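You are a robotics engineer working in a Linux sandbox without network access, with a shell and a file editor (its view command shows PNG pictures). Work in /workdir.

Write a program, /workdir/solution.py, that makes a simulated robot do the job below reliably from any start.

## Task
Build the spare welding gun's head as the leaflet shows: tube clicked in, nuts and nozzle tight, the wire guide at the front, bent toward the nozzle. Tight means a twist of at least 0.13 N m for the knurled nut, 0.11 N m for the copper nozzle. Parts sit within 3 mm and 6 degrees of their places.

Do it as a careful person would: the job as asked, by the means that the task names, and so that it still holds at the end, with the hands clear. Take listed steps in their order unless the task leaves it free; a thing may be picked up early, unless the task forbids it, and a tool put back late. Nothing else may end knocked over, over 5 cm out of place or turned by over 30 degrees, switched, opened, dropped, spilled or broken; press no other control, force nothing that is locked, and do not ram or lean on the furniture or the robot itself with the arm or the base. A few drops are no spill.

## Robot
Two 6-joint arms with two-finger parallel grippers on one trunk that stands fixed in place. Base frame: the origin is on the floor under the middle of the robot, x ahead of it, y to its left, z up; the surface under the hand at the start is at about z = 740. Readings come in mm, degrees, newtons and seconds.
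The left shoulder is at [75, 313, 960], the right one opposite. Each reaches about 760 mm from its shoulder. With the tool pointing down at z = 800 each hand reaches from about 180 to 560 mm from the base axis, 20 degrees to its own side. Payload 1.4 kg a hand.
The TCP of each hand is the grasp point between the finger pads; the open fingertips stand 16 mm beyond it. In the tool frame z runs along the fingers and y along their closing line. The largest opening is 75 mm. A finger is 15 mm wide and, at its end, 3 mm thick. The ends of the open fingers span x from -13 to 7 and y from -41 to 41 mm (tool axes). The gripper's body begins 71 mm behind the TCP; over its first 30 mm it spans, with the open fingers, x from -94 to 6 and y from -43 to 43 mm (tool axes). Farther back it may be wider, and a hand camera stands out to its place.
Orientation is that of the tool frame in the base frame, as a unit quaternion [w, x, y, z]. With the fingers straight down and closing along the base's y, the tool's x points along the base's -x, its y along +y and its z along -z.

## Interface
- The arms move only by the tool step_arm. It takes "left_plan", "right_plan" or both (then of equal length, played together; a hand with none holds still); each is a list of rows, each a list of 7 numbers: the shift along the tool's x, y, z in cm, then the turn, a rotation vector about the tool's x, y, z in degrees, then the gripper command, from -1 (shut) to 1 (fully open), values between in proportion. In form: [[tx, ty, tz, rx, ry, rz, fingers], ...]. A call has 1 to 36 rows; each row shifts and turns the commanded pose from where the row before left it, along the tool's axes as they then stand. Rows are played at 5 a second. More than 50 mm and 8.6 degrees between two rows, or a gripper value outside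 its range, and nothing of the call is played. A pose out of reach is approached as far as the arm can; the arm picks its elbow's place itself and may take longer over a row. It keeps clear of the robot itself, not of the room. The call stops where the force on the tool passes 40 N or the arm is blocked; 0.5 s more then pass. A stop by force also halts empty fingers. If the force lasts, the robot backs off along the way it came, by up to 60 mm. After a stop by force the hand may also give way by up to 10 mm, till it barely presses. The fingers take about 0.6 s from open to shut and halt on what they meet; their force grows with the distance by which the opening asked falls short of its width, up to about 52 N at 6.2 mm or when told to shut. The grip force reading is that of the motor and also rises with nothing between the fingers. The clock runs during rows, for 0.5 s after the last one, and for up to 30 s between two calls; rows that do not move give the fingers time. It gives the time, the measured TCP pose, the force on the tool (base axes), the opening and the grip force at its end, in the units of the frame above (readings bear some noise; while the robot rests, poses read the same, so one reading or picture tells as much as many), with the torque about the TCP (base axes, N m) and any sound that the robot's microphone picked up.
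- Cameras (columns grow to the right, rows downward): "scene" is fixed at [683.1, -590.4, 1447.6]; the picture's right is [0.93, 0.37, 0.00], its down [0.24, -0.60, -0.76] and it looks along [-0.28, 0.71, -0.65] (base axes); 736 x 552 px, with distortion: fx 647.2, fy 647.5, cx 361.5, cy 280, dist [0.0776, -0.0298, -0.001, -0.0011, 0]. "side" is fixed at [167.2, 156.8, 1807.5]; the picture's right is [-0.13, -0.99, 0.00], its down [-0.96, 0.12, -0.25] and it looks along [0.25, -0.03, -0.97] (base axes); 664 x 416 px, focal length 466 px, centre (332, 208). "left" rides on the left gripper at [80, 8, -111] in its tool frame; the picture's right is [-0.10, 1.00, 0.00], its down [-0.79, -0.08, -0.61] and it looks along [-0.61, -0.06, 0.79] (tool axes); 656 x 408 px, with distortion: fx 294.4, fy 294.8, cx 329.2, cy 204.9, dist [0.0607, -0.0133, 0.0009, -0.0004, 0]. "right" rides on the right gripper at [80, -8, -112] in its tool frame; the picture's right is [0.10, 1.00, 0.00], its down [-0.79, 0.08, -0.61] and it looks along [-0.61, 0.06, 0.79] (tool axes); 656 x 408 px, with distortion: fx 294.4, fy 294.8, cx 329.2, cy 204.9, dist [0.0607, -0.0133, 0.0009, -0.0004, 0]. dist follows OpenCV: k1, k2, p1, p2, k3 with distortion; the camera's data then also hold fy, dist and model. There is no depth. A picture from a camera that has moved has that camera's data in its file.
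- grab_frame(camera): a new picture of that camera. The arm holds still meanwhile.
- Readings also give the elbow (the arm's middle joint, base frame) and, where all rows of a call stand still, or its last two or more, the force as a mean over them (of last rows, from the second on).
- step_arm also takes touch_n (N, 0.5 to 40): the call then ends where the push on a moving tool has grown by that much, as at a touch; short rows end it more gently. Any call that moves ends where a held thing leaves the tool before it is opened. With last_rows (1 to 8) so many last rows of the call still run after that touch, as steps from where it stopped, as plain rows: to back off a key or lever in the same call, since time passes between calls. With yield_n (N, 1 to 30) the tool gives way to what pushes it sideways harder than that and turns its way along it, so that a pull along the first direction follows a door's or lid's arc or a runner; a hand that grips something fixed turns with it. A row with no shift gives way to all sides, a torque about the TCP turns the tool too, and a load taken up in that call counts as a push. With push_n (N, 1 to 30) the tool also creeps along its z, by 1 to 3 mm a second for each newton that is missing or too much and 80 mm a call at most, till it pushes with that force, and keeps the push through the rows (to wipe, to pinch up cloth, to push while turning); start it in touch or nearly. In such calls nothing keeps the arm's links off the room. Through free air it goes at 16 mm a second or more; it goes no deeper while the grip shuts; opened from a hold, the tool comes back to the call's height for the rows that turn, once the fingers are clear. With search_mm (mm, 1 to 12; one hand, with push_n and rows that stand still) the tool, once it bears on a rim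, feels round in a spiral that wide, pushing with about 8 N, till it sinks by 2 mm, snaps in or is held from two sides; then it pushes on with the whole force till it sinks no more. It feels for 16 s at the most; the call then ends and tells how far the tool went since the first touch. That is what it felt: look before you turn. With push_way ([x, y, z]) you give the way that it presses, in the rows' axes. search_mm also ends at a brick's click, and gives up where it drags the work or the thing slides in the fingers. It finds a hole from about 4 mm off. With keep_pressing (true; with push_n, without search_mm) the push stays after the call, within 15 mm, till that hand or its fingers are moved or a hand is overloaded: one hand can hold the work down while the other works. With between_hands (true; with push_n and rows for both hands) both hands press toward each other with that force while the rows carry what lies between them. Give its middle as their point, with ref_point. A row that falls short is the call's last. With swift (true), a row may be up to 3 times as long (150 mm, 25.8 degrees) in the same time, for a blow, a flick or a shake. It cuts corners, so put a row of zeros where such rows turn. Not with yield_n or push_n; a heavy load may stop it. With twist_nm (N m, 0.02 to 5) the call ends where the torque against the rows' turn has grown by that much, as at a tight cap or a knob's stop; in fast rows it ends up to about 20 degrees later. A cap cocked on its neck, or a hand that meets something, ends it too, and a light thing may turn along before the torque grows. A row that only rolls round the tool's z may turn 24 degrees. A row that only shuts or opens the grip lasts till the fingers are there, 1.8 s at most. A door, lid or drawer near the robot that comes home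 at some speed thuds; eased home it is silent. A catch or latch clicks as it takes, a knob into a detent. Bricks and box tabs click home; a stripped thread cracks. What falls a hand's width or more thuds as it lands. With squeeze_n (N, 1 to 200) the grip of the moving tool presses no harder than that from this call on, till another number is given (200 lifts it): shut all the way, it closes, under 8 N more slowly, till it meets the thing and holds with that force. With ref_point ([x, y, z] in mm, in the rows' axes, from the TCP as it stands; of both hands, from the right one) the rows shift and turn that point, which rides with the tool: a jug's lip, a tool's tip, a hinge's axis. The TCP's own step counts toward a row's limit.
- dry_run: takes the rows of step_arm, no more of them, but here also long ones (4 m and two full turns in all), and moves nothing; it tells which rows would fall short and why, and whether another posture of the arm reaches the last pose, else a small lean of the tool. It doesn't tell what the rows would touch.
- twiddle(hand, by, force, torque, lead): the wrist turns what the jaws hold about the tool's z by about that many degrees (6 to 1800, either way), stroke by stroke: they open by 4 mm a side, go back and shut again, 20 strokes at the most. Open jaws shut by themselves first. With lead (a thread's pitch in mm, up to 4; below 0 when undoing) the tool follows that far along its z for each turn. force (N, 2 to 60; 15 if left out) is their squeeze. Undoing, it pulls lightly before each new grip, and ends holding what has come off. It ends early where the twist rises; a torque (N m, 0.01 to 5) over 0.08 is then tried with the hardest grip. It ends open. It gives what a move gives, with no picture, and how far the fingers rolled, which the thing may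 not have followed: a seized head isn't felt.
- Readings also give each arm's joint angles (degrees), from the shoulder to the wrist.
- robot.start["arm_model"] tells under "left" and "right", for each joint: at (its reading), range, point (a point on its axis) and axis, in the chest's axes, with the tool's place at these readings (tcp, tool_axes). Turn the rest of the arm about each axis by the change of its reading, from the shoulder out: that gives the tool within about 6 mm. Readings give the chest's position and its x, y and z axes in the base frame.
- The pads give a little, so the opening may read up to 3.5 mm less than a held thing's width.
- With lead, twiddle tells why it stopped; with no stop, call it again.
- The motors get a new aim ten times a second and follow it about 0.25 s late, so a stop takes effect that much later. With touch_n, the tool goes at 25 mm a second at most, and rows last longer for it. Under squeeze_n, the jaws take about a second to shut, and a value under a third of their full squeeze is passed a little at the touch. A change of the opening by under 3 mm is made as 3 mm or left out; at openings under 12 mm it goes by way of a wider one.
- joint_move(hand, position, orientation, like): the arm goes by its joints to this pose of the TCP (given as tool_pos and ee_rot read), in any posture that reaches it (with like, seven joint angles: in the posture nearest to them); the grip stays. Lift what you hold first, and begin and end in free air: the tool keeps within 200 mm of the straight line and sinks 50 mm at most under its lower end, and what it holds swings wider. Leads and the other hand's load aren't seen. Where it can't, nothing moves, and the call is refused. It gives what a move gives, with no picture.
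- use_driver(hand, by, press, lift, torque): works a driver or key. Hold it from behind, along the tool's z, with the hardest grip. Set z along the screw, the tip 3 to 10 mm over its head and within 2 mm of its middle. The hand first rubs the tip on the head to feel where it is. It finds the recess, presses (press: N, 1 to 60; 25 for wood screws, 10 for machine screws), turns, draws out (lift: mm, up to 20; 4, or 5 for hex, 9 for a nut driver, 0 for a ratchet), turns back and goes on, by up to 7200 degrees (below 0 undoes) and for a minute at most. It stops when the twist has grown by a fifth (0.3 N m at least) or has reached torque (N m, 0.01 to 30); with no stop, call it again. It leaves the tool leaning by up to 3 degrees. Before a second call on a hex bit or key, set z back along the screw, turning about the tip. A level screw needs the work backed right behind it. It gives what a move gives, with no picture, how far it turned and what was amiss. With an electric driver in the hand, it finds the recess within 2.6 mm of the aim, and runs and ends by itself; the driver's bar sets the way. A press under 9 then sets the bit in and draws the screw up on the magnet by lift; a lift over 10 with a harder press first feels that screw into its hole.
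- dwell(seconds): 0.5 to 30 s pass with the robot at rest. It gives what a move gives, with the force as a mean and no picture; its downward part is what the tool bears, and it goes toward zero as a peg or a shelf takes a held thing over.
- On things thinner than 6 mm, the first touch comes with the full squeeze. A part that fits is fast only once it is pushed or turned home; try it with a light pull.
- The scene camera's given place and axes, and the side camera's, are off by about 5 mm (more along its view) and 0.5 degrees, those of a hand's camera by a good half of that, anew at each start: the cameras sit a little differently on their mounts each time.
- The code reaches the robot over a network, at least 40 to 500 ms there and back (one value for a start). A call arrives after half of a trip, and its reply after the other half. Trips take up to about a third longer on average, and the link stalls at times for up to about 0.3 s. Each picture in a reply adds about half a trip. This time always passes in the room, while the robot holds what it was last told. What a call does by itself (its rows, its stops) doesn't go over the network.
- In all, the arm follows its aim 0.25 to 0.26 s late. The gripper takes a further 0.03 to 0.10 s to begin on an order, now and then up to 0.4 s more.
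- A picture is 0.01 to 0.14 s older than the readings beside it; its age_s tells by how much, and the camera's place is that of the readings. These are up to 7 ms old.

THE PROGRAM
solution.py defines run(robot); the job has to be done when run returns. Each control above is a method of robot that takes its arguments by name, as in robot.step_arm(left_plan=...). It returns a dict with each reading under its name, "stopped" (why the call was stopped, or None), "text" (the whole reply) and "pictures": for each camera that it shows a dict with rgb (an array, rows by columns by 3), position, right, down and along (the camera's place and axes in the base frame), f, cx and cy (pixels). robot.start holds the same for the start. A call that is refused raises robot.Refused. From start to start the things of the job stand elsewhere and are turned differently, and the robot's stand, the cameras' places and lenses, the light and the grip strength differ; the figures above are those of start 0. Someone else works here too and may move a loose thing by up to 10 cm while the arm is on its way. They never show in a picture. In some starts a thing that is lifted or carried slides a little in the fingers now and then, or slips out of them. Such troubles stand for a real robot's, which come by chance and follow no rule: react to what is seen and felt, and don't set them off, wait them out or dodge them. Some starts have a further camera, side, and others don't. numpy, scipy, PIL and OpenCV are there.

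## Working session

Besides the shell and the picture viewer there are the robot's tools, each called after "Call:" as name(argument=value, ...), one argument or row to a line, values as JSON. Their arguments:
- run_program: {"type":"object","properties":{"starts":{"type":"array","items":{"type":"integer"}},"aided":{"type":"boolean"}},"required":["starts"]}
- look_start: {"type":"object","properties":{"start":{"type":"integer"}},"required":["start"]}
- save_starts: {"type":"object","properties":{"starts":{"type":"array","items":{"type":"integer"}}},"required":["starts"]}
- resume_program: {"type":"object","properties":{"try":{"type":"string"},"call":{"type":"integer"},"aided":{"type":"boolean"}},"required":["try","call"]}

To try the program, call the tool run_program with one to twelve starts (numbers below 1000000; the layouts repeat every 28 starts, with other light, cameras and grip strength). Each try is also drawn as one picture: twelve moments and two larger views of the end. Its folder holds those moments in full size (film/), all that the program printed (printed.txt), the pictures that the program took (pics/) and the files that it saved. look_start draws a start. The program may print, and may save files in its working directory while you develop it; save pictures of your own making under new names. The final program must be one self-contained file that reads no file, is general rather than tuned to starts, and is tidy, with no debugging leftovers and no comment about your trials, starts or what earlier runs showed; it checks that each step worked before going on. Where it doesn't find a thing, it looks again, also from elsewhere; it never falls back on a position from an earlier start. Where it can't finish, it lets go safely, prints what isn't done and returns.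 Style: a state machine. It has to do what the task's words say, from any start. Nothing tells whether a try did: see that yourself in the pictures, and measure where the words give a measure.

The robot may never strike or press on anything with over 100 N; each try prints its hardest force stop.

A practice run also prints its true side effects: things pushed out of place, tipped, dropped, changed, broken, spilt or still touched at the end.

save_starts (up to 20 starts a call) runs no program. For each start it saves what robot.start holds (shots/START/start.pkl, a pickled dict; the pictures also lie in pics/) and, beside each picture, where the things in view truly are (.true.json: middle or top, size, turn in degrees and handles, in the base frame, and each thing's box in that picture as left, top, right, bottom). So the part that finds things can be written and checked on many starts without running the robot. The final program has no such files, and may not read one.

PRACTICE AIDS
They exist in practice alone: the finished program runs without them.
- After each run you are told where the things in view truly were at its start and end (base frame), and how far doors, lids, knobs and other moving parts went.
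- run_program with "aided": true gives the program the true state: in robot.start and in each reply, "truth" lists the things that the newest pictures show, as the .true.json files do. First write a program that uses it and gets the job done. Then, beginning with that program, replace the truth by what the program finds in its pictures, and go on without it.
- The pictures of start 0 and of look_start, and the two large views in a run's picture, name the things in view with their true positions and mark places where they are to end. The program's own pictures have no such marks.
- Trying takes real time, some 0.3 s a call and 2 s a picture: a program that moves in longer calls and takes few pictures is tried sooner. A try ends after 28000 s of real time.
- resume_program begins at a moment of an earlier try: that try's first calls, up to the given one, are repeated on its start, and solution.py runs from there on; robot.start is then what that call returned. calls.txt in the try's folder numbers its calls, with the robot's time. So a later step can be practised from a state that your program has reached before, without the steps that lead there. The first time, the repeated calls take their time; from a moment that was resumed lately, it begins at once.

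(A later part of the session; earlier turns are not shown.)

Call:
resume_program(
  try="010_start0",
  call=27,
)

```text
start 0: the program ran to its end; ended at 137 s after 70 calls; force stops 0; side effects: gh collimator is still touched; picture: runs/012_start0/film.png
truly, at the start (base frame, mm): collimator lens middle [354.0, 302.0, 746.0], turned 110.0 degrees; focus lens middle [538.0, 261.0, 746.0], turned 149.0 degrees; seal frame middle [503.0, 400.0, 744.0], turned 180.0 degrees; cover glass middle [614.0, 359.0, 746.0], turned 39.0 degrees; front plate middle [368.0, 173.0, 752.0], turned -41.0 degrees; guide arm middle [563.0, 161.0, 746.0], turned 60.0 degrees; wire guide middle [561.0, -182.0, 800.0], turned -90.0 degrees; knurled nut middle [448.0, 187.0, 750.0], turned -75.0 degrees; knurled nut middle [378.0, 87.0, 750.0], turned 177.0 degrees; scale tube middle [483.0, -182.0, 783.0], turned -90.0 degrees; copper nozzle middle [397.0, -244.0, 749.0], turned 171.0 degrees; blue work t-shirt middle [496.0, -558.0, 777.0], its own corners (two of the hem, then the upper outer ends) [[398.0, -598.0, 742.0], [491.0, -525.0, 743.0], [405.0, -445.0, 741.0], [448.0, -615.0, 741.0]], the middle of its top edge [603.0, -456.0, 742.0], 14% lying open
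truly, at the end (base frame, mm): collimator lens middle [499.0, 69.0, 887.0], turned 90.0 degrees; focus lens middle [538.0, 261.0, 746.0], turned 149.0 degrees; seal frame middle [503.0, 400.0, 744.0], turned 180.0 degrees; cover glass middle [614.0, 359.0, 746.0], turned 39.0 degrees; front plate middle [368.0, 173.0, 752.0], turned -41.0 degrees; guide arm middle [563.0, 161.0, 746.0], turned 60.0 degrees; wire guide middle [561.0, -182.0, 800.0], turned -90.0 degrees; knurled nut middle [448.0, 187.0, 750.0], turned -75.0 degrees; knurled nut middle [378.0, 87.0, 750.0], turned 177.0 degrees; scale tube middle [483.0, -182.0, 783.0], turned -90.0 degrees; copper nozzle middle [397.0, -244.0, 749.0], turned 171.0 degrees; gun leaflet middle [785.0, 16.0, 873.0], turned -83.0 degrees; blue work t-shirt middle [496.0, -558.0, 777.0], its own corners (two of the hem, then the upper outer ends) [[398.0, -598.0, 742.0], [491.0, -525.0, 743.0], [405.0, -445.0, 741.0], [448.0, -615.0, 741.0]], the middle of its top edge [603.0, -456.0, 742.0], 14% lying open
ff [ 0.   0.6  3.9  0.4 -0.1  0.1] lead [0.4 1.8 6.6] F [ 2.9  0.8 -0.3]
[56] land    off [-0.6  1.1 -0.1  0.6 -0.3  0.1] lead [ 1.1  1.  -1.3] F [-1.5 -0.5  0.2]
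[57] wiggle  off [-1.1  0.  -3.   0.4 -0.2 -0. ] lead [1.6 2.  1.6] F [-1.6  0.8 -0.1]
[58] down    off [-0.3  0.6 -8.8  0.1 -0.1 -0. ] lead [ 1.9  1.5 -0.7] F [ 2.1 -0.1  0.5]
[59] down    off [  0.1   0.4 -15.6   0.1  -0.1  -0. ] lead [ 1.7  1.2 -2. ] F [0.9 0.4 0.6]
[60] down    off [ -1.7  -0.  -25.7  -0.1   0.1   0.2] lead [ 3.4  1.3 -0. ] F [ 0.3  0.3 -0.3]
[61] down    off [  0.5  -0.1 -32.4  -0.1   0.1   0.1] lead [ 2.8  1.4 -1.4] F [ 0.9  0.8 -0.4]
[62] down    off [  1.1  -0.3 -41.6  -0.1   0.1   0.1] lead [ 1.7  1.6 -0.4] F [-1.7  1.2 -0.3]
[63] down    off [  0.    0.1 -48.6  -0.1   0.2   0.2] lead [ 1.8  1.4 -1.5] F [0.5 0.3 0.4]
[64] down    off [ -0.    0.4 -57.8   0.4  -0.2  -0. ] lead [ 1.9  1.1 -0.3] F [ 0.6  1.1 -0.4]
[65] down    off [  0.   -0.3 -65.2  -0.    0.   -0.1] lead [ 1.8  1.4 -1.1] F [-2.9  0.8 -0.4]
  view 4 left: gun q0.80 c0.37 n132 d[ 0.  -0.2  0.5]; collimato q0.83 c0.93 n90 d[-0. -0.  0.]
[66] seen    off [  0.5  -0.  -66.2  -0.1   0.   -0.1] lead [ 1.8  1.4 -1.1] F [-2.9  0.8 -0.4]
[72] up      off [-1.9 -0.1  0.9 -0.1  0.   0.2] lead [3.4 0.4 7.8] F [ 7.2 -2.3 -1.2]
trial 1.2 0
  view 5 left: gun q0.84 c0.69 n153 d[ 0.7  0.2 -0.2]; collimato q0.85 c0.88 n121 d[-0.  0.  0.]
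[79] set     off [ 1.6 -0.   5.4 -0.   0.1 -0.1] lead [2.6 1.7 1.2] F [-1.8  0.9 -1.2]
[80] land    off [ 2.1  1.8 -0.2  0.5 -0.2  0. ] lead [ 1.8  0.1 -6.5] F [ 1.  -0.3  4.7]
[81] wiggle  off [ 2.4  1.5 -0.2  0.8 -0.5  0. ] lead [ 1.6  0.5 -6.5] F [-0.7  1.2  1.9]
[82] wiggle  off [ 2.7  2.2 -0.1  1.2 -0.5  0. ] lead [ 1.3 -0.1 -6.6] F [-3.4  0.4  1.3]
trial 0 -1.2
  view 6 left: gun q0.83 c0.64 n155 d[-0.4  1.  -0.3]; collimato q0.85 c0.88 n121 d[ 0. -0.  0.]
[89] set     off [ 0.2 -1.6  4.7 -0.  -0.1 -0.1] lead [1.7 2.6 6.5] F [-1.3  0.9 -1.8]
[90] land    off [ 1.   0.1  0.5  0.7 -0.4 -0.2] lead [ 1.   1.7 -2. ] F [ 3.3 -0.9  3.2]
[91] wiggle  off [ 1.5  0.8  0.6  1.3 -0.6 -0.1] lead [ 0.4  1.2 -2. ] F [-2.7  0.9  0.1]
[92] wiggle  off [ 1.7  0.4  0.6  1.4 -0.7 -0.2] lead [ 0.3  1.6 -2. ] F [-3.2  1.1 -0.2]
trial -2 1
  view 7 left: gun q0.84 c0.74 n154 d[-0.9  0.  -0.5]; collimato q0.85 c0.88 n121 d[ 0. -0. -0.]
[96] set     off [-1.7  1.1  3.7  0.1  0.3 -0. ] lead [0.4 2.3 4.4] F [ 7.6 -3.3 -0.4]
[97] land    off [-1.6  0.8 -6.2  0.1 -0.2 -0.1] lead [0.  2.7 2.5] F [ 0.9 -1.1 -1.6]
```

```bash
cd /workdir; head -45 runs/012_start0/printed.txt | cut -c1-250
```

```text
  view 1 left: gun q0.82 c0.67 n156 d[ 2.4 -0.2 -0.1]; collimato q0.84 c0.88 n121 d[ 0.7 -0.4 -0.2]
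== checkpoint held call 36 t=62.7 real=27
trial 0 0
  view 2 left: gun q0.83 c0.67 n155 d[0.2 0.7 0.1]; collimato q0.85 c0.87 n121 d[ 0. -0.  0.]
[44] set     off [-0.8  0.   4.5  0.   0.1  0.1] lead [2.3 2.4 5.2] F [-0.6  0.5 -0.5]
[45] land    off [ 1.5  2.6  0.7  0.7 -0.3  0.1] lead [ 0.9  0.2 -3.4] F [ 3.1 -1.3  4. ]
[46] wiggle  off [ 2.2  2.1  0.5  1.1 -0.5  0.1] lead [ 0.3  0.8 -3.2] F [-3.3  0.1 -0.5]
[47] wiggle  off [ 2.1  3.1  0.7  1.3 -0.7  0.1] lead [ 0.5 -0.1 -3.4] F [-2.3  0.9  0.3]
trial 0 0
  view 3 left: gun q0.84 c0.67 n153 d[ 0.2 -0.4  0. ]; collimato q0.85 c0.88 n121 d[ 0. -0. -0.]
[55] set     off [ 0.   0.6  3.9  0.4 -0.1  0.1] lead [0.4 1.8 6.6] F [ 2.9  0.8 -0.3]
[56] land    off [-0.6  1.1 -0.1  0.6 -0.3  0.1] lead [ 1.1  1.  -1.3] F [-1.5 -0.5  0.2]
[57] wiggle  off [-1.1  0.  -3.   0.4 -0.2 -0. ] lead [1.6 2.  1.6] F [-1.6  0.8 -0.1]
[58] down    off [-0.3  0.6 -8.8  0.1 -0.1 -0. ] lead [ 1.9  1.5 -0.7] F [ 2.1 -0.1  0.5]
[59] down    off [  0.1   0.4 -15.6   0.1  -0.1  -0. ] lead [ 1.7  1.2 -2. ] F [0.9 0.4 0.6]
[60] down    off [ -1.7  -0.  -25.7  -0.1   0.1   0.2] lead [ 3.4  1.3 -0. ] F [ 0.3  0.3 -0.3]
[61] down    off [  0.5  -0.1 -32.4  -0.1   0.1   0.1] lead [ 2.8  1.4 -1.4] F [ 0.9  0.8 -0.4]
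[62] down    off [  1.1  -0.3 -41.6  -0.1   0.1   0.1] lead [ 1.7  1.6 -0.4] F [-1.7  1.2 -0.3]
[63] down    off [  0.    0.1 -48.6  -0.1   0.2   0.2] lead [ 1.8  1.4 -1.5] F [0.5 0.3 0.4]
[64] down    off [ -0.    0.4 -57.8   0.4  -0.2  -0. ] lead [ 1.9  1.1 -0.3] F [ 0.6  1.1 -0.4]
[65] down    off [  0.   -0.3 -65.2  -0.    0.   -0.1] lead [ 1.8  1.4 -1.1] F [-2.9  0.8 -0.4]
  view 4 left: gun q0.80 c0.37 n132 d[ 0.  -0.2  0.5]; collimato q0.83 c0.93 n90 d[-0. -0.  0.]
[66] seen    off [  0.5  -0.  -66.2  -0.1   0.   -0.1] lead [ 1.8  1.4 -1.1] F [-2.9  0.8 -0.4]
[72] up      off [-1.9 -0.1  0.9 -0.1  0.   0.2] lead [3.4 0.4 7.8] F [ 7.2 -2.3 -1.2]
trial 1.2 0
  view 5 left: gun q0.84 c0.69 n153 d[ 0.7  0.2 -0.2]; collimato q0.85 c0.88 n121 d[-0.  0.  0.]
[79] set     off [ 1.6 -0.   5.4 -0.   0.1 -0.1] lead [2.6 1.7 1.2] F [-1.8  0.9 -1.2]
[80] land    off [ 2.1  1.8 -0.2  0.5 -0.2  0. ] lead [ 1.8  0.1 -6.5] F [ 1.  -0.3  4.7]
[81] wiggle  off [ 2.4  1.5 -0.2  0.8 -0.5  0. ] lead [ 1.6  0.5 -6.5] F [-0.7  1.2  1.9]
[82] wiggle  off [ 2.7  2.2 -0.1  1.2 -0.5  0. ] lead [ 1.3 -0.1 -6.6] F [-3.4  0.4  1.3]
trial 0 -1.2
  view 6 left: gun q0.83 c0.64 n155 d[-0.4  1.  -0.3]; collimato q0.85 c0.88 n121 d[ 0. -0.  0.]
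[89] set     off [ 0.2 -1.6  4.7 -0.  -0.1 -0.1] lead [1.7 2.6 6.5] F [-1.3  0.9 -1.8]
[90] land    off [ 1.   0.1  0.5  0.7 -0.4 -0.2] lead [ 1.   1.7 -2. ] F [ 3.3 -0.9  3.2]
[91] wiggle  off [ 1.5  0.8  0.6  1.3 -0.6 -0.1] lead [ 0.4  1.2 -2. ] F [-2.7  0.9  0.1]
[92] wiggle  off [ 1.7  0.4  0.6  1.4 -0.7 -0.2] lead [ 0.3  1.6 -2. ] F [-3.2  1.1 -0.2]
trial -2 1
  view 7 left: gun q0.84 c0.74 n154 d[-0.9  0.  -0.5]; collimato q0.85 c0.88 n121 d[ 0. -0. -0.]
[96] set     off [-1.7  1.1  3.7  0.1  0.3 -0. ] lead [0.4 2.3 4.4] F [ 7.6 -3.3 -0.4]
[97] land    off [-1.6  0.8 -6.2  0.1 -0.2 -0.1] lead [0.  2.7 2.5] F [ 0.9 -1.1 -1.6]
```

```bash
cd /workdir; ls; wc -l src/*.py dev/*.py; cat dev/mk.sh; cat src/a_geometry.py
```

```text
dev
pics
runs
shots
solution.py
src
start0
tmp
   153 src/a_geometry.py
   323 src/b_shapes.py
   166 src/c_vision.py
   284 src/d_world.py
   169 src/e_motion.py
    90 src/f_parts.py
   143 src/g_job.py
     7 dev/a1.py
     5 dev/a2.py
    13 dev/a3.py
    80 dev/base.py
    33 dev/c1.py
    12 dev/c2.py
    15 dev/c3.py
    12 dev/c4.py
    32 dev/c5.py
    24 dev/c6.py
    25 dev/c7.py
    51 dev/devtail.py
    43 dev/e1.py
    33 dev/e2.py
    24 dev/e3.py
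    38 dev/f1.py
    34 dev/f2.py
    87 dev/geo.py
    27 dev/kinfit.py
    31 dev/lib.py
    35 dev/show.py
    15 dev/t1.py
   110 dev/vis0.py
    26 dev/w1.py
    35 dev/w2.py
    25 dev/w3.py
    29 dev/x1.py
    11 dev/x2.py
    33 dev/x3.py
  2273 total
#!/bin/bash
# mk.sh [tail.py]: solution.py = src/*.py + devtail + tail
cd /workdir; cat src/*.py ${1:+dev/devtail.py dev/$1} > solution.py; python -c "import ast;ast.parse(open('solution.py').read())" && wc -l solution.py
"""Builds the welding gun's head as its leaflet shows.

Everything is planned in the gun's frame: origin on the table under the head, x toward the grip,
y toward the back, z up (mm, degrees). The hand cameras are matched to edge models of the gun and
of the parts; each match also refines a model of the arms' errors. A state machine (class Job)
takes the parts one by one through finding, picking, fitting, fastening and checking.
"""
import math

import cv2
import numpy as np
from scipy.spatial import ConvexHull
from scipy.spatial.transform import Rotation

# ---------------------------------------------------------------------------------------------
# Poses and arm kinematics
# ---------------------------------------------------------------------------------------------

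RAD = math.pi / 180
EX, EY, EZ = np.eye(3)
HANDS = ("left", "right")
SIDE = {"left": 1, "right": -1}
OTHER = {"left": "right", "right": "left"}
JOINT_RANGE = np.array([[-148, 173], [-88, 118], [24, 175], [-88, 88], [20, 160], [-118, 118]], float)
SHOULDER = np.array([60.0, 300.0, 960.0])
UPPER_ARM, FOREARM, WRIST_LINK = 264.0, np.array([-60.0, 0.0, 245.0]), 74.0
WRIST_TO_TCP = np.array([44.0, 0.0, 166.3])
FULL_GAP = 75.0


def shift(x=0.0, y=0.0, z=0.0):
    """Translation; arrays give an array of poses."""
    T = np.zeros(np.broadcast(x, y, z).shape + (4, 4)) + np.eye(4)
    T[..., 0, 3], T[..., 1, 3], T[..., 2, 3] = x, y, z
    return T


def turn(axis, degrees):
    """Rotation about axis 0, 1 or 2; an array of angles gives an array of poses."""
    a = np.asarray(degrees, float) * RAD
    i, j = (axis + 1) % 3, (axis + 2) % 3
    T = np.zeros(a.shape + (4, 4))
    T[..., 3, 3] = T[..., axis, axis] = 1
    T[..., i, i] = T[..., j, j] = np.cos(a)
    T[..., j, i] = np.sin(a)
    T[..., i, j] = -T[..., j, i]
    return T


def inverse(T):
    out = np.zeros(T.shape)
    Rt = np.swapaxes(T[..., :3, :3], -1, -2)
    out[..., :3, :3] = Rt
    out[..., :3, 3] = -(Rt @ T[..., :3, 3:])[..., 0]
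    out[..., 3, 3] = 1
    return out


def apply(T, points):
    points = np.asarray(points)
    if points.ndim == 1:
        return T[..., :3, :3] @ points + T[..., :3, 3]
    return points @ np.swapaxes(T[..., :3, :3], -1, -2) + T[..., None, :3, 3]


def twist(v):
    """Pose from a shift (mm) and a rotation vector (degrees)."""
    T = shift(*v[:3])
    T[:3, :3] = Rotation.from_rotvec(np.asarray(v[3:]) * RAD).as_matrix()
    return T


def untwist(T):
    return np.r_[T[:3, 3], Rotation.from_matrix(T[:3, :3]).as_rotvec() / RAD]


def adjoint(T):
    """Carries a small twist from the frame T into its parent's."""
    A = np.zeros((6, 6))
    A[:3, :3] = A[3:, 3:] = T[:3, :3]
    A[:3, 3:] = np.cross(T[:3, 3], T[:3, :3].T).T * RAD
    return A


def blend(A, B, share):
    return A @ twist(untwist(inverse(A) @ B) * share)


def norm(v):
    return np.linalg.norm(v, axis=-1)


def lean(T):
    """Angle between a pose's z axis and the vertical."""
    return math.degrees(math.acos(np.clip(T[2, 2], -1, 1)))


def heading(T):
    return math.degrees(math.atan2(T[1, 0] - T[0, 1], T[0, 0] + T[1, 1]))


def tool_axes(azimuth, tilt):
    """Fingers pointing down and, by tilt, toward azimuth; the camera trails behind them."""
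    return turn(2, azimuth) @ turn(1, 180 - np.asarray(tilt, float))


def arm_foot(hand):
    return shift(*(SHOULDER * [1, SIDE[hand], 1]))


def camera_mount(hand):
    right, along = np.array([-0.097 * SIDE[hand], 0.9953, 0]), np.array([-0.6085, -0.0593 * SIDE[hand], 0.7913])
    T = shift(80, 7.8 * SIDE[hand], -111.4)
    T[:3, :3] = Rotation.from_matrix(np.c_[right, np.cross(along, right), along]).as_matrix()
    return T


def links(hand, q, flaws=(np.eye(4),) * 7):
    """Poses after each of the six joints, and of the TCP, in the arm's own frame."""
    s = SIDE[hand]
    steps = (turn(2, -s * q[..., 0]), shift(x=20) @ turn(1, q[..., 1]), shift(z=UPPER_ARM) @ turn(1, q[..., 2]),
             shift(*FOREARM) @ turn(1, q[..., 3]), shift(z=WRIST_LINK) @ turn(0, s * (90 - q[..., 4])),
             turn(2, -s * q[..., 5]), shift(*WRIST_TO_TCP))
    poses = [np.eye(4)]
    for step, flaw in zip(steps, flaws):
        poses.append(poses[-1] @ step @ flaw)
    return poses[1:]


def joints_for(hand, T):
    """Joint angles for TCP poses in the arm's own frame; out of reach the elbow comes out straight."""
    s = SIDE[hand]
    W = apply(T, -WRIST_TO_TCP)
    swing = np.arctan2(W[..., 1], W[..., 0]) / RAD
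    R = turn(2, -swing) @ T
    yaw = np.arccos(np.clip(-s * R[..., 1, 2], -1, 1)) / RAD
    pitch = np.arctan2(R[..., 0, 2], R[..., 2, 2]) / RAD % 360
    U = inverse(turn(1, pitch) @ turn(0, -s * (yaw - 90))) @ R
    roll = -s * np.arctan2(U[..., 1, 0], U[..., 0, 0]) / RAD
    out = np.hypot(W[..., 0], W[..., 1]) - 20 - WRIST_LINK * np.sin(pitch * RAD)
    up = W[..., 2] - WRIST_LINK * np.cos(pitch * RAD)
    a, b = UPPER_ARM, norm(FOREARM)
    bend = np.arccos(np.clip((out ** 2 + up ** 2 - a * a - b * b) / (2 * a * b), -1, 1))
    shoulder = (np.arctan2(out, up) - np.arctan2(b * np.sin(bend), a + b * np.cos(bend))) / RAD
    elbow = (bend - math.atan2(FOREARM[0], FOREARM[2])) / RAD
    return np.stack([-s * swing, shoulder, elbow, pitch - shoulder - elbow, yaw, roll], -1)


def joint_room(q):
    """Degrees left to the nearest joint limit; the elbow's count half, as it straightens quickly."""
    room = np.minimum(q - JOINT_RANGE[:, 0], JOINT_RANGE[:, 1] - q)
    return (room * [1, 1, 0.5, 1, 1, 1]).min(-1)
```

```bash
cd /workdir; cat src/b_shapes.py
```

```text
# ---------------------------------------------------------------------------------------------
# Shapes: convex solids (for hiding, colour and clearance) and the edges that pictures show
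# ---------------------------------------------------------------------------------------------

class Solid:
    def __init__(self, corners, colour):
        hull = ConvexHull(corners)
        self.corners, self.colour = np.asarray(corners, float), colour
        self.faces = self.corners[hull.simplices]
        self.normals = hull.equations[:, :3]
        self.planes = hull.equations[np.unique(hull.equations.round(3), axis=0, return_index=True)[1]]
        self.centre = (self.corners.min(0) + self.corners.max(0)) / 2
        self.radius = norm(self.corners - self.centre).max()

    def distance(self, points):
        return (points @ self.planes[:, :3].T + self.planes[:, 3]).max(-1)

    def cuts(self, points, eye, grow, start):
        """Whether the solid lies on the way from each point to the eye, from start (mm) on."""
        way = eye - points
        way /= norm(way)[:, None]
        hit = norm(np.cross(self.centre - points, way)) < self.radius + max(grow, 0)
        near = np.flatnonzero(hit)
        height = points[near] @ self.planes[:, :3].T + self.planes[:, 3] - grow
        rate = way[near] @ self.planes[:, :3].T + 1e-9
        at = -height / rate
        enter = np.maximum(np.where(rate < 0, at, -np.inf).max(1), start)
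        leave = np.minimum(np.where(rate > 0, at, np.inf).min(1), norm(eye - points[near]))
        hit[near] = enter < leave
        return hit


class Shape:
    """An edge sample holds: point, tangent, the normals of its two faces, rounding, kind.
    Kind 0 is a fixed edge; kinds -1 and 1 are the two outlines of a cone, which follow the eye."""

    def __init__(self):
        self.solids = []
        self.samples = np.zeros((0, 14))
        self._skin = None

    def _add(self, points, tangent, n1, n2, rounding=0.0, kind=0):
        rows = np.zeros((len(points), 14))
        rows[:, :3], rows[:, 3:6], rows[:, 6:9], rows[:, 9:12] = points, tangent, n1, n2
        rows[:, 12], rows[:, 13] = rounding, kind
        self.samples = np.vstack([self.samples, rows])

    def line(self, a, b, n1, n2=None, rounding=0.0):
        a, b = np.array(a, float), np.array(b, float)
        length = norm(b - a)
        end = min(1.5 / length, 0.3)
        share = np.linspace(end, 1 - end, max(2, round(1.8 * math.sqrt(length))))
        self._add(a + share[:, None] * (b - a), (b - a) / length, n1, n1 if n2 is None else n2, rounding)

    def outline(self, corners, normal):
        for i, corner in enumerate(corners):
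            self.line(corner, corners[i - 1], normal)

    def square(self, centre, half):
        self.outline([np.array(centre) + [a * half, b * half, 0] for a, b in ((1, 1), (-1, 1), (-1, -1), (1, -1))], EZ)

    def circle(self, centre, radius, up=1, slope=None, at=np.eye(4)):
        a = np.linspace(0, 2 * math.pi, round(8 + 2 * radius), endpoint=False)
        out = np.c_[np.cos(a), np.sin(a), 0 * a]
        R = at[:3, :3]
        side = up * EZ if slope is None else (out + slope * EZ) / math.hypot(1, slope)
        self._add(apply(at, centre + radius * out), np.cross(EZ, out) @ R.T, up * R[:, 2], side @ R.T)

    def block(self, low, high, colour, at=np.eye(4)):
        corners = [[x, y, z] for x in (low[0], high[0]) for y in (low[1], high[1]) for z in (low[2], high[2])]
        self.solids.append(Solid(apply(at, corners), colour))

    def box_edges(self, low, high, rounding=0.0, skip=(), at=np.eye(4)):
        ends = {-1: np.array(low, float) + rounding, 1: np.array(high, float) - rounding}
        for k in range(3):
            i, j = (k + 1) % 3, (k + 2) % 3
            for a, b in ((1, 1), (-1, 1), (-1, -1), (1, -1)):
                if (i, a) in skip or (j, b) in skip:
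                    continue
                start = ends[-1].copy()
                start[i], start[j] = ends[a][i], ends[b][j]
                stop = start.copy()
                stop[k] = ends[1][k]
                self.line(apply(at, start), apply(at, stop), a * at[:3, i], b * at[:3, j], rounding)

    def box(self, low, high, colour, rounding=0.0, skip=(), at=np.eye(4)):
        self.block(np.array(low) + 0.3 * rounding, np.array(high) - 0.3 * rounding, colour, at)
        self.box_edges(low, high, rounding, skip, at)

    def rod(self, z0, z1, r0, r1, colour, at=np.eye(4)):
        a = np.linspace(0, 2 * math.pi, 16, endpoint=False)
        rings = [np.c_[r * np.cos(a), r * np.sin(a), z + 0 * a] for z, r in ((z0, r0), (z1, r1))]
        self.solids.append(Solid(apply(at, np.vstack(rings)), colour))

    def cone(self, z0, z1, r0, r1, colour, rims=(True, True), at=np.eye(4)):
        self.rod(z0, z1, r0, r1, colour, at)
        slope = (r0 - r1) / (z1 - z0)
        for shown, z, r, up in zip(rims, (z0, z1), (r0, r1), (-1, 1)):
            if shown:
                self.circle(z * EZ, r, up, slope, at)
        share = np.linspace(0, 1, round(2 + 2.5 * math.sqrt(z1 - z0)))[1:-1]
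        for kind in (-1, 1):
            self._add(apply(at, np.outer(z0 + share * (z1 - z0), EZ)), at[:3, 2], slope * EX, 0,
                      r0 + share * (r1 - r0), kind)

    def edges(self, eye):
        """Points and tangents of the edges that face the eye."""
        P, T, n1, n2 = (self.samples[:, i:i + 3] for i in (0, 3, 6, 9))
        r, kind = self.samples[:, 12], self.samples[:, 13]
        sight = eye - P
        along = (sight * T).sum(1)
        across = sight - along[:, None] * T
        far = norm(across) + 1e-9
        across /= far[:, None]
        aside = np.cross(T, across)
        sight /= norm(sight)[:, None]
        f1, f2 = (n1 * sight).sum(1), (n2 * sight).sum(1)
        outer = (f1 > 0) != (f2 > 0)
        seen = (np.maximum(f1, f2) > 0.1) & (outer | ((r < 1.01) & (np.minimum(f1, f2) > 0.08)))
        out = np.where(outer[:, None], aside * np.sign((aside * (n1 + n2)).sum(1))[:, None], (n1 + n2) * 0.707)
        cone = kind != 0
        cos = np.clip((r - n1[:, 0] * along) / far, -1, 1)
        seen[cone] = np.abs(cos[cone]) < 0.9
        out[cone] = (across * cos[:, None] + aside * (kind * np.sqrt(1 - cos ** 2))[:, None])[cone]
        tangent = T - np.where(cone, n1[:, 0], 0)[:, None] * out
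        return (P + r[:, None] * out)[seen], tangent[seen]

    def hides(self, points, eye, grow=-0.2, start=0.4):
        hidden = np.zeros(len(points), bool)
        for solid in self.solids:
            hidden |= solid.cuts(points, eye, grow, start)
        return hidden

    def distance(self, points):
        return np.min([solid.distance(points) for solid in self.solids], 0)

    def height(self, poses):
        return (poses[..., 2, :3] @ self.corners.T).min(-1) + poses[..., 2, 3]

    def clearance(self, poses, points, most):
        """For each pose of the shape, its distance from the nearest point, up to most."""
        corners, gaps = self.corners, np.full(len(poses), float(most))
        local = apply(inverse(poses).astype(np.float32), points.astype(np.float32))
        which, near = np.nonzero(((local > corners.min(0) - most) & (local < corners.max(0) + most)).all(-1))
        np.minimum.at(gaps, which, self.distance(local[which, near]))
        return gaps

    @property
    def corners(self):
        return np.vstack([solid.corners for solid in self.solids])

    @property
    def skin(self):
        """Points strewn evenly over the surface, with their normals and colours."""
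        if self._skin is None:
            rng = np.random.default_rng(0)
            faces = np.vstack([s.faces for s in self.solids])
            normals = np.vstack([s.normals for s in self.solids])
            colours = np.array([s.colour for s in self.solids for _ in s.faces])
            area = norm(np.cross(faces[:, 1] - faces[:, 0], faces[:, 2] - faces[:, 0]))
            pick = rng.choice(len(faces), 500, p=area / area.sum())
            points = (faces[pick] * rng.dirichlet([1, 1, 1], len(pick))[:, :, None]).sum(1)
            bare = self.distance(points + 0.2 * normals[pick]) > 0
            self._skin = points[bare], normals[pick][bare], colours[pick][bare]
        return self._skin


SEAT, STUD_X, STUD_TOP = 82.0, 26.0, 148.0
SOCKET_Y, LEAFLET_WIDTH = -36.0, 420.0
BLOCK_TOP, TUBE_IN_BLOCK, WIRE_IN_BLOCK = 26.0, (0, -35, 8), (0, 35, 8)
FOOT, FAR_END = (2, -1), (1, 1)


def gun_shape():
    s = Shape()
    s.box((-60, -50, 0), (60, 50, 7.7), "dark")
    for a in (-1, 1):
        for b in (-1, 1):
            s.circle(np.array([50 * a, 40 * b, 9.3]), 4.5)
        s.block((-34, 20 * a, 8), (34, 32 * a, 41.5), "dark")
        s.line((-32, 20 * a, 41.5), (32, 20 * a, 41.5), EZ)
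        s.cone(SEAT, STUD_TOP - 2.5, 2.45, 2.45, "grey", (False, False), shift(x=a * STUD_X))
        s.rod(STUD_TOP - 2.5, STUD_TOP, 2.45, 1.3, "grey", shift(x=a * STUD_X))
    s.box((-36, -20, 8), (36, 20, SEAT), "grey", 3.3, [FOOT])
    s.circle((SEAT + 0.2) * EZ, 11.0)
    s.outline([(-21.3, -20.1, 53.9), (-6.7, -20.1, 53.9), (-14, -20.1, 69)], -EY)
    grip = shift(36, 0, 70.5) @ turn(1, 11.3)
    s.block((-3, -15.5, -38), (109, 15.5, 1), "grey", grip)
    s.box((16, -5.85, -3), (45.8, 5.85, 7.2), "dark", 1.5, [FOOT], grip)
    s.rod(109, 123, 13, 13, "dark", grip @ shift(z=-19.4) @ turn(1, 90))
    return s


def plate_shape(colour, height, boss=False):
    s = Shape()
    s.box((-36, -20, 0), (36, 20, height), colour, 0.5)
    for z, up in ((height, 1), (0, -1)):
        for a in (-1, 1):
            s.circle(np.array([a * STUD_X, 0, z]), 2.95, up)
        if not boss:
            s.circle(z * EZ, 10.9, up)
    if boss:
        s.box((-9.5, -9.5, height - 0.5), (9.5, 9.5, 24), colour, 0.5, [FOOT])
        s.circle(24 * EZ, 6.25)
    return s


def nut_shape():
    s = Shape()
    s.cone(0, 9.5, 6, 6, "dark", (True, False))
    s.cone(9.5, 20.9, 9.9, 9.9, "dark")
    s.circle(20.9 * EZ, 2.7)
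    s.circle(0 * EZ, 2.7, -1)
    return s


def tube_shape():
    s = Shape()
    s.cone(0, 18, 6, 6, "grey", (True, False))
    s.cone(18, 63, 7.45, 7.45, "grey")
    s.cone(63, 70, 4.8, 4.8, "grey", (False, True))
    return s


def guide_arm_shape():
    s = Shape()
    for quarter in range(4):
        s.block((10.2, -13.75, 0), (13.75, 13.75, 11.8), "brass", turn(2, 90 * quarter))
    s.box_edges((-13.75, -13.75, 0), (13.75, 13.75, 11.8), 0.5)
    s.box((-8.85, -45.1, 0), (8.85, -13.7, 11.8), "brass", 0.5, [FAR_END])
    s.square((0, 0, 11.8), 10.2)
    s.square((0, SOCKET_Y, 11.8), 4.5)
    return s


def nozzle_shape():
    s = Shape()
    s.cone(0, 13.7, 11, 11, "copper")
    s.cone(13.7, 36, 10.3, 3.0, "copper", (False, True))
    s.circle(0 * EZ, 5.3, -1)
    return s


def wire_guide_shape():
    s = Shape()
    s.box((-4, -4, 0), (4, 4, 18.2), "brass", 0.3, [(2, 1)])
    s.box((-6.25, -6.25, 18), (6.25, 6.25, 37.8), "brass", 0.5)
    s.cone(37.8, 66, 2.55, 2.55, "copper", (False, False))
    s.cone(0, 42, 2.55, 2.55, "copper", (False, True), shift(z=66) @ turn(0, -29.5))
    return s


def block_shape():
    s = Shape()
    s.box((-21.9, -60, 0), (21.9, 60, BLOCK_TOP - 0.2), "wood")
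    return s


def stand_shape():
    """The tube and the wire guide as far as they stand out of their block."""
    s = Shape()
    for part, offset in ((tube_shape(), TUBE_IN_BLOCK), (wire_guide_shape(), WIRE_IN_BLOCK)):
        s.solids += [Solid(solid.corners + offset, solid.colour) for solid in part.solids[1:]]
        samples = part.samples + np.pad(offset, (0, 11))
        s.samples = np.vstack([s.samples, samples[samples[:, 2] >= BLOCK_TOP]])
    return s


def leaflet_shape():
    """The sheet, with the origin at the middle of its lower edge."""
    s = Shape()
    s.block((-LEAFLET_WIDTH / 2, 0, 0), (LEAFLET_WIDTH / 2, 3, 297), "white", turn(0, -27))
    return s


FINGER_CUTS = ((16, -6, 2.8), (0, -25, 5), (-14, -39, 9.5), (-35, -70, 16), (-47, -95, 21), (-71, -95, 21))
FINGER_FRONT = 6.5


def finger_shape(side):
    """One finger in the tool's frame, its pad in the plane y = 0."""
    s = Shape()
    cuts = [[(x, y, z) for x in (back, FINGER_FRONT) for y in (0, side * thick)] for z, back, thick in FINGER_CUTS]
    s.solids = [Solid(a + b, "dark") for a, b in zip(cuts, cuts[1:])]
    return s


def open_jaws_shape():
    """The outline of the open fingers as their own camera sees it."""
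    s = Shape()
    for side in (-1, 1):
        for path in ([(6.5, 2.15, 14.5), (6.5, 6.95, -13), (6.5, 18.35, -40)], [(-8.4, 0, 14), (-42.9, 2.6, -17)]):
            path = [(x, side * (FULL_GAP / 2 + y), z) for x, y, z in path]
            for a, b in zip(path, path[1:]):
                s.line(a, b, EX)
    return s


def palm_shape():
    s = Shape()
    s.block((-94, -43, -92), (6, 43, -60), "dark")
    s.block((-96, -30, -200), (-14, 30, -92), "dark")
    return s



def camera_shape():
    s = Shape()
    s.block((-14, -22, -138), (100, 22, -105), "dark")
    return s


def wrist_shape():
    s = Shape()
    s.block((-102, -32, 40), (32, 32, 108), "dark")
    return s


def forearm_shape():
    s = Shape()
    s.block((-95, -40, 60), (-25, 40, 280), "white")
    return s
```

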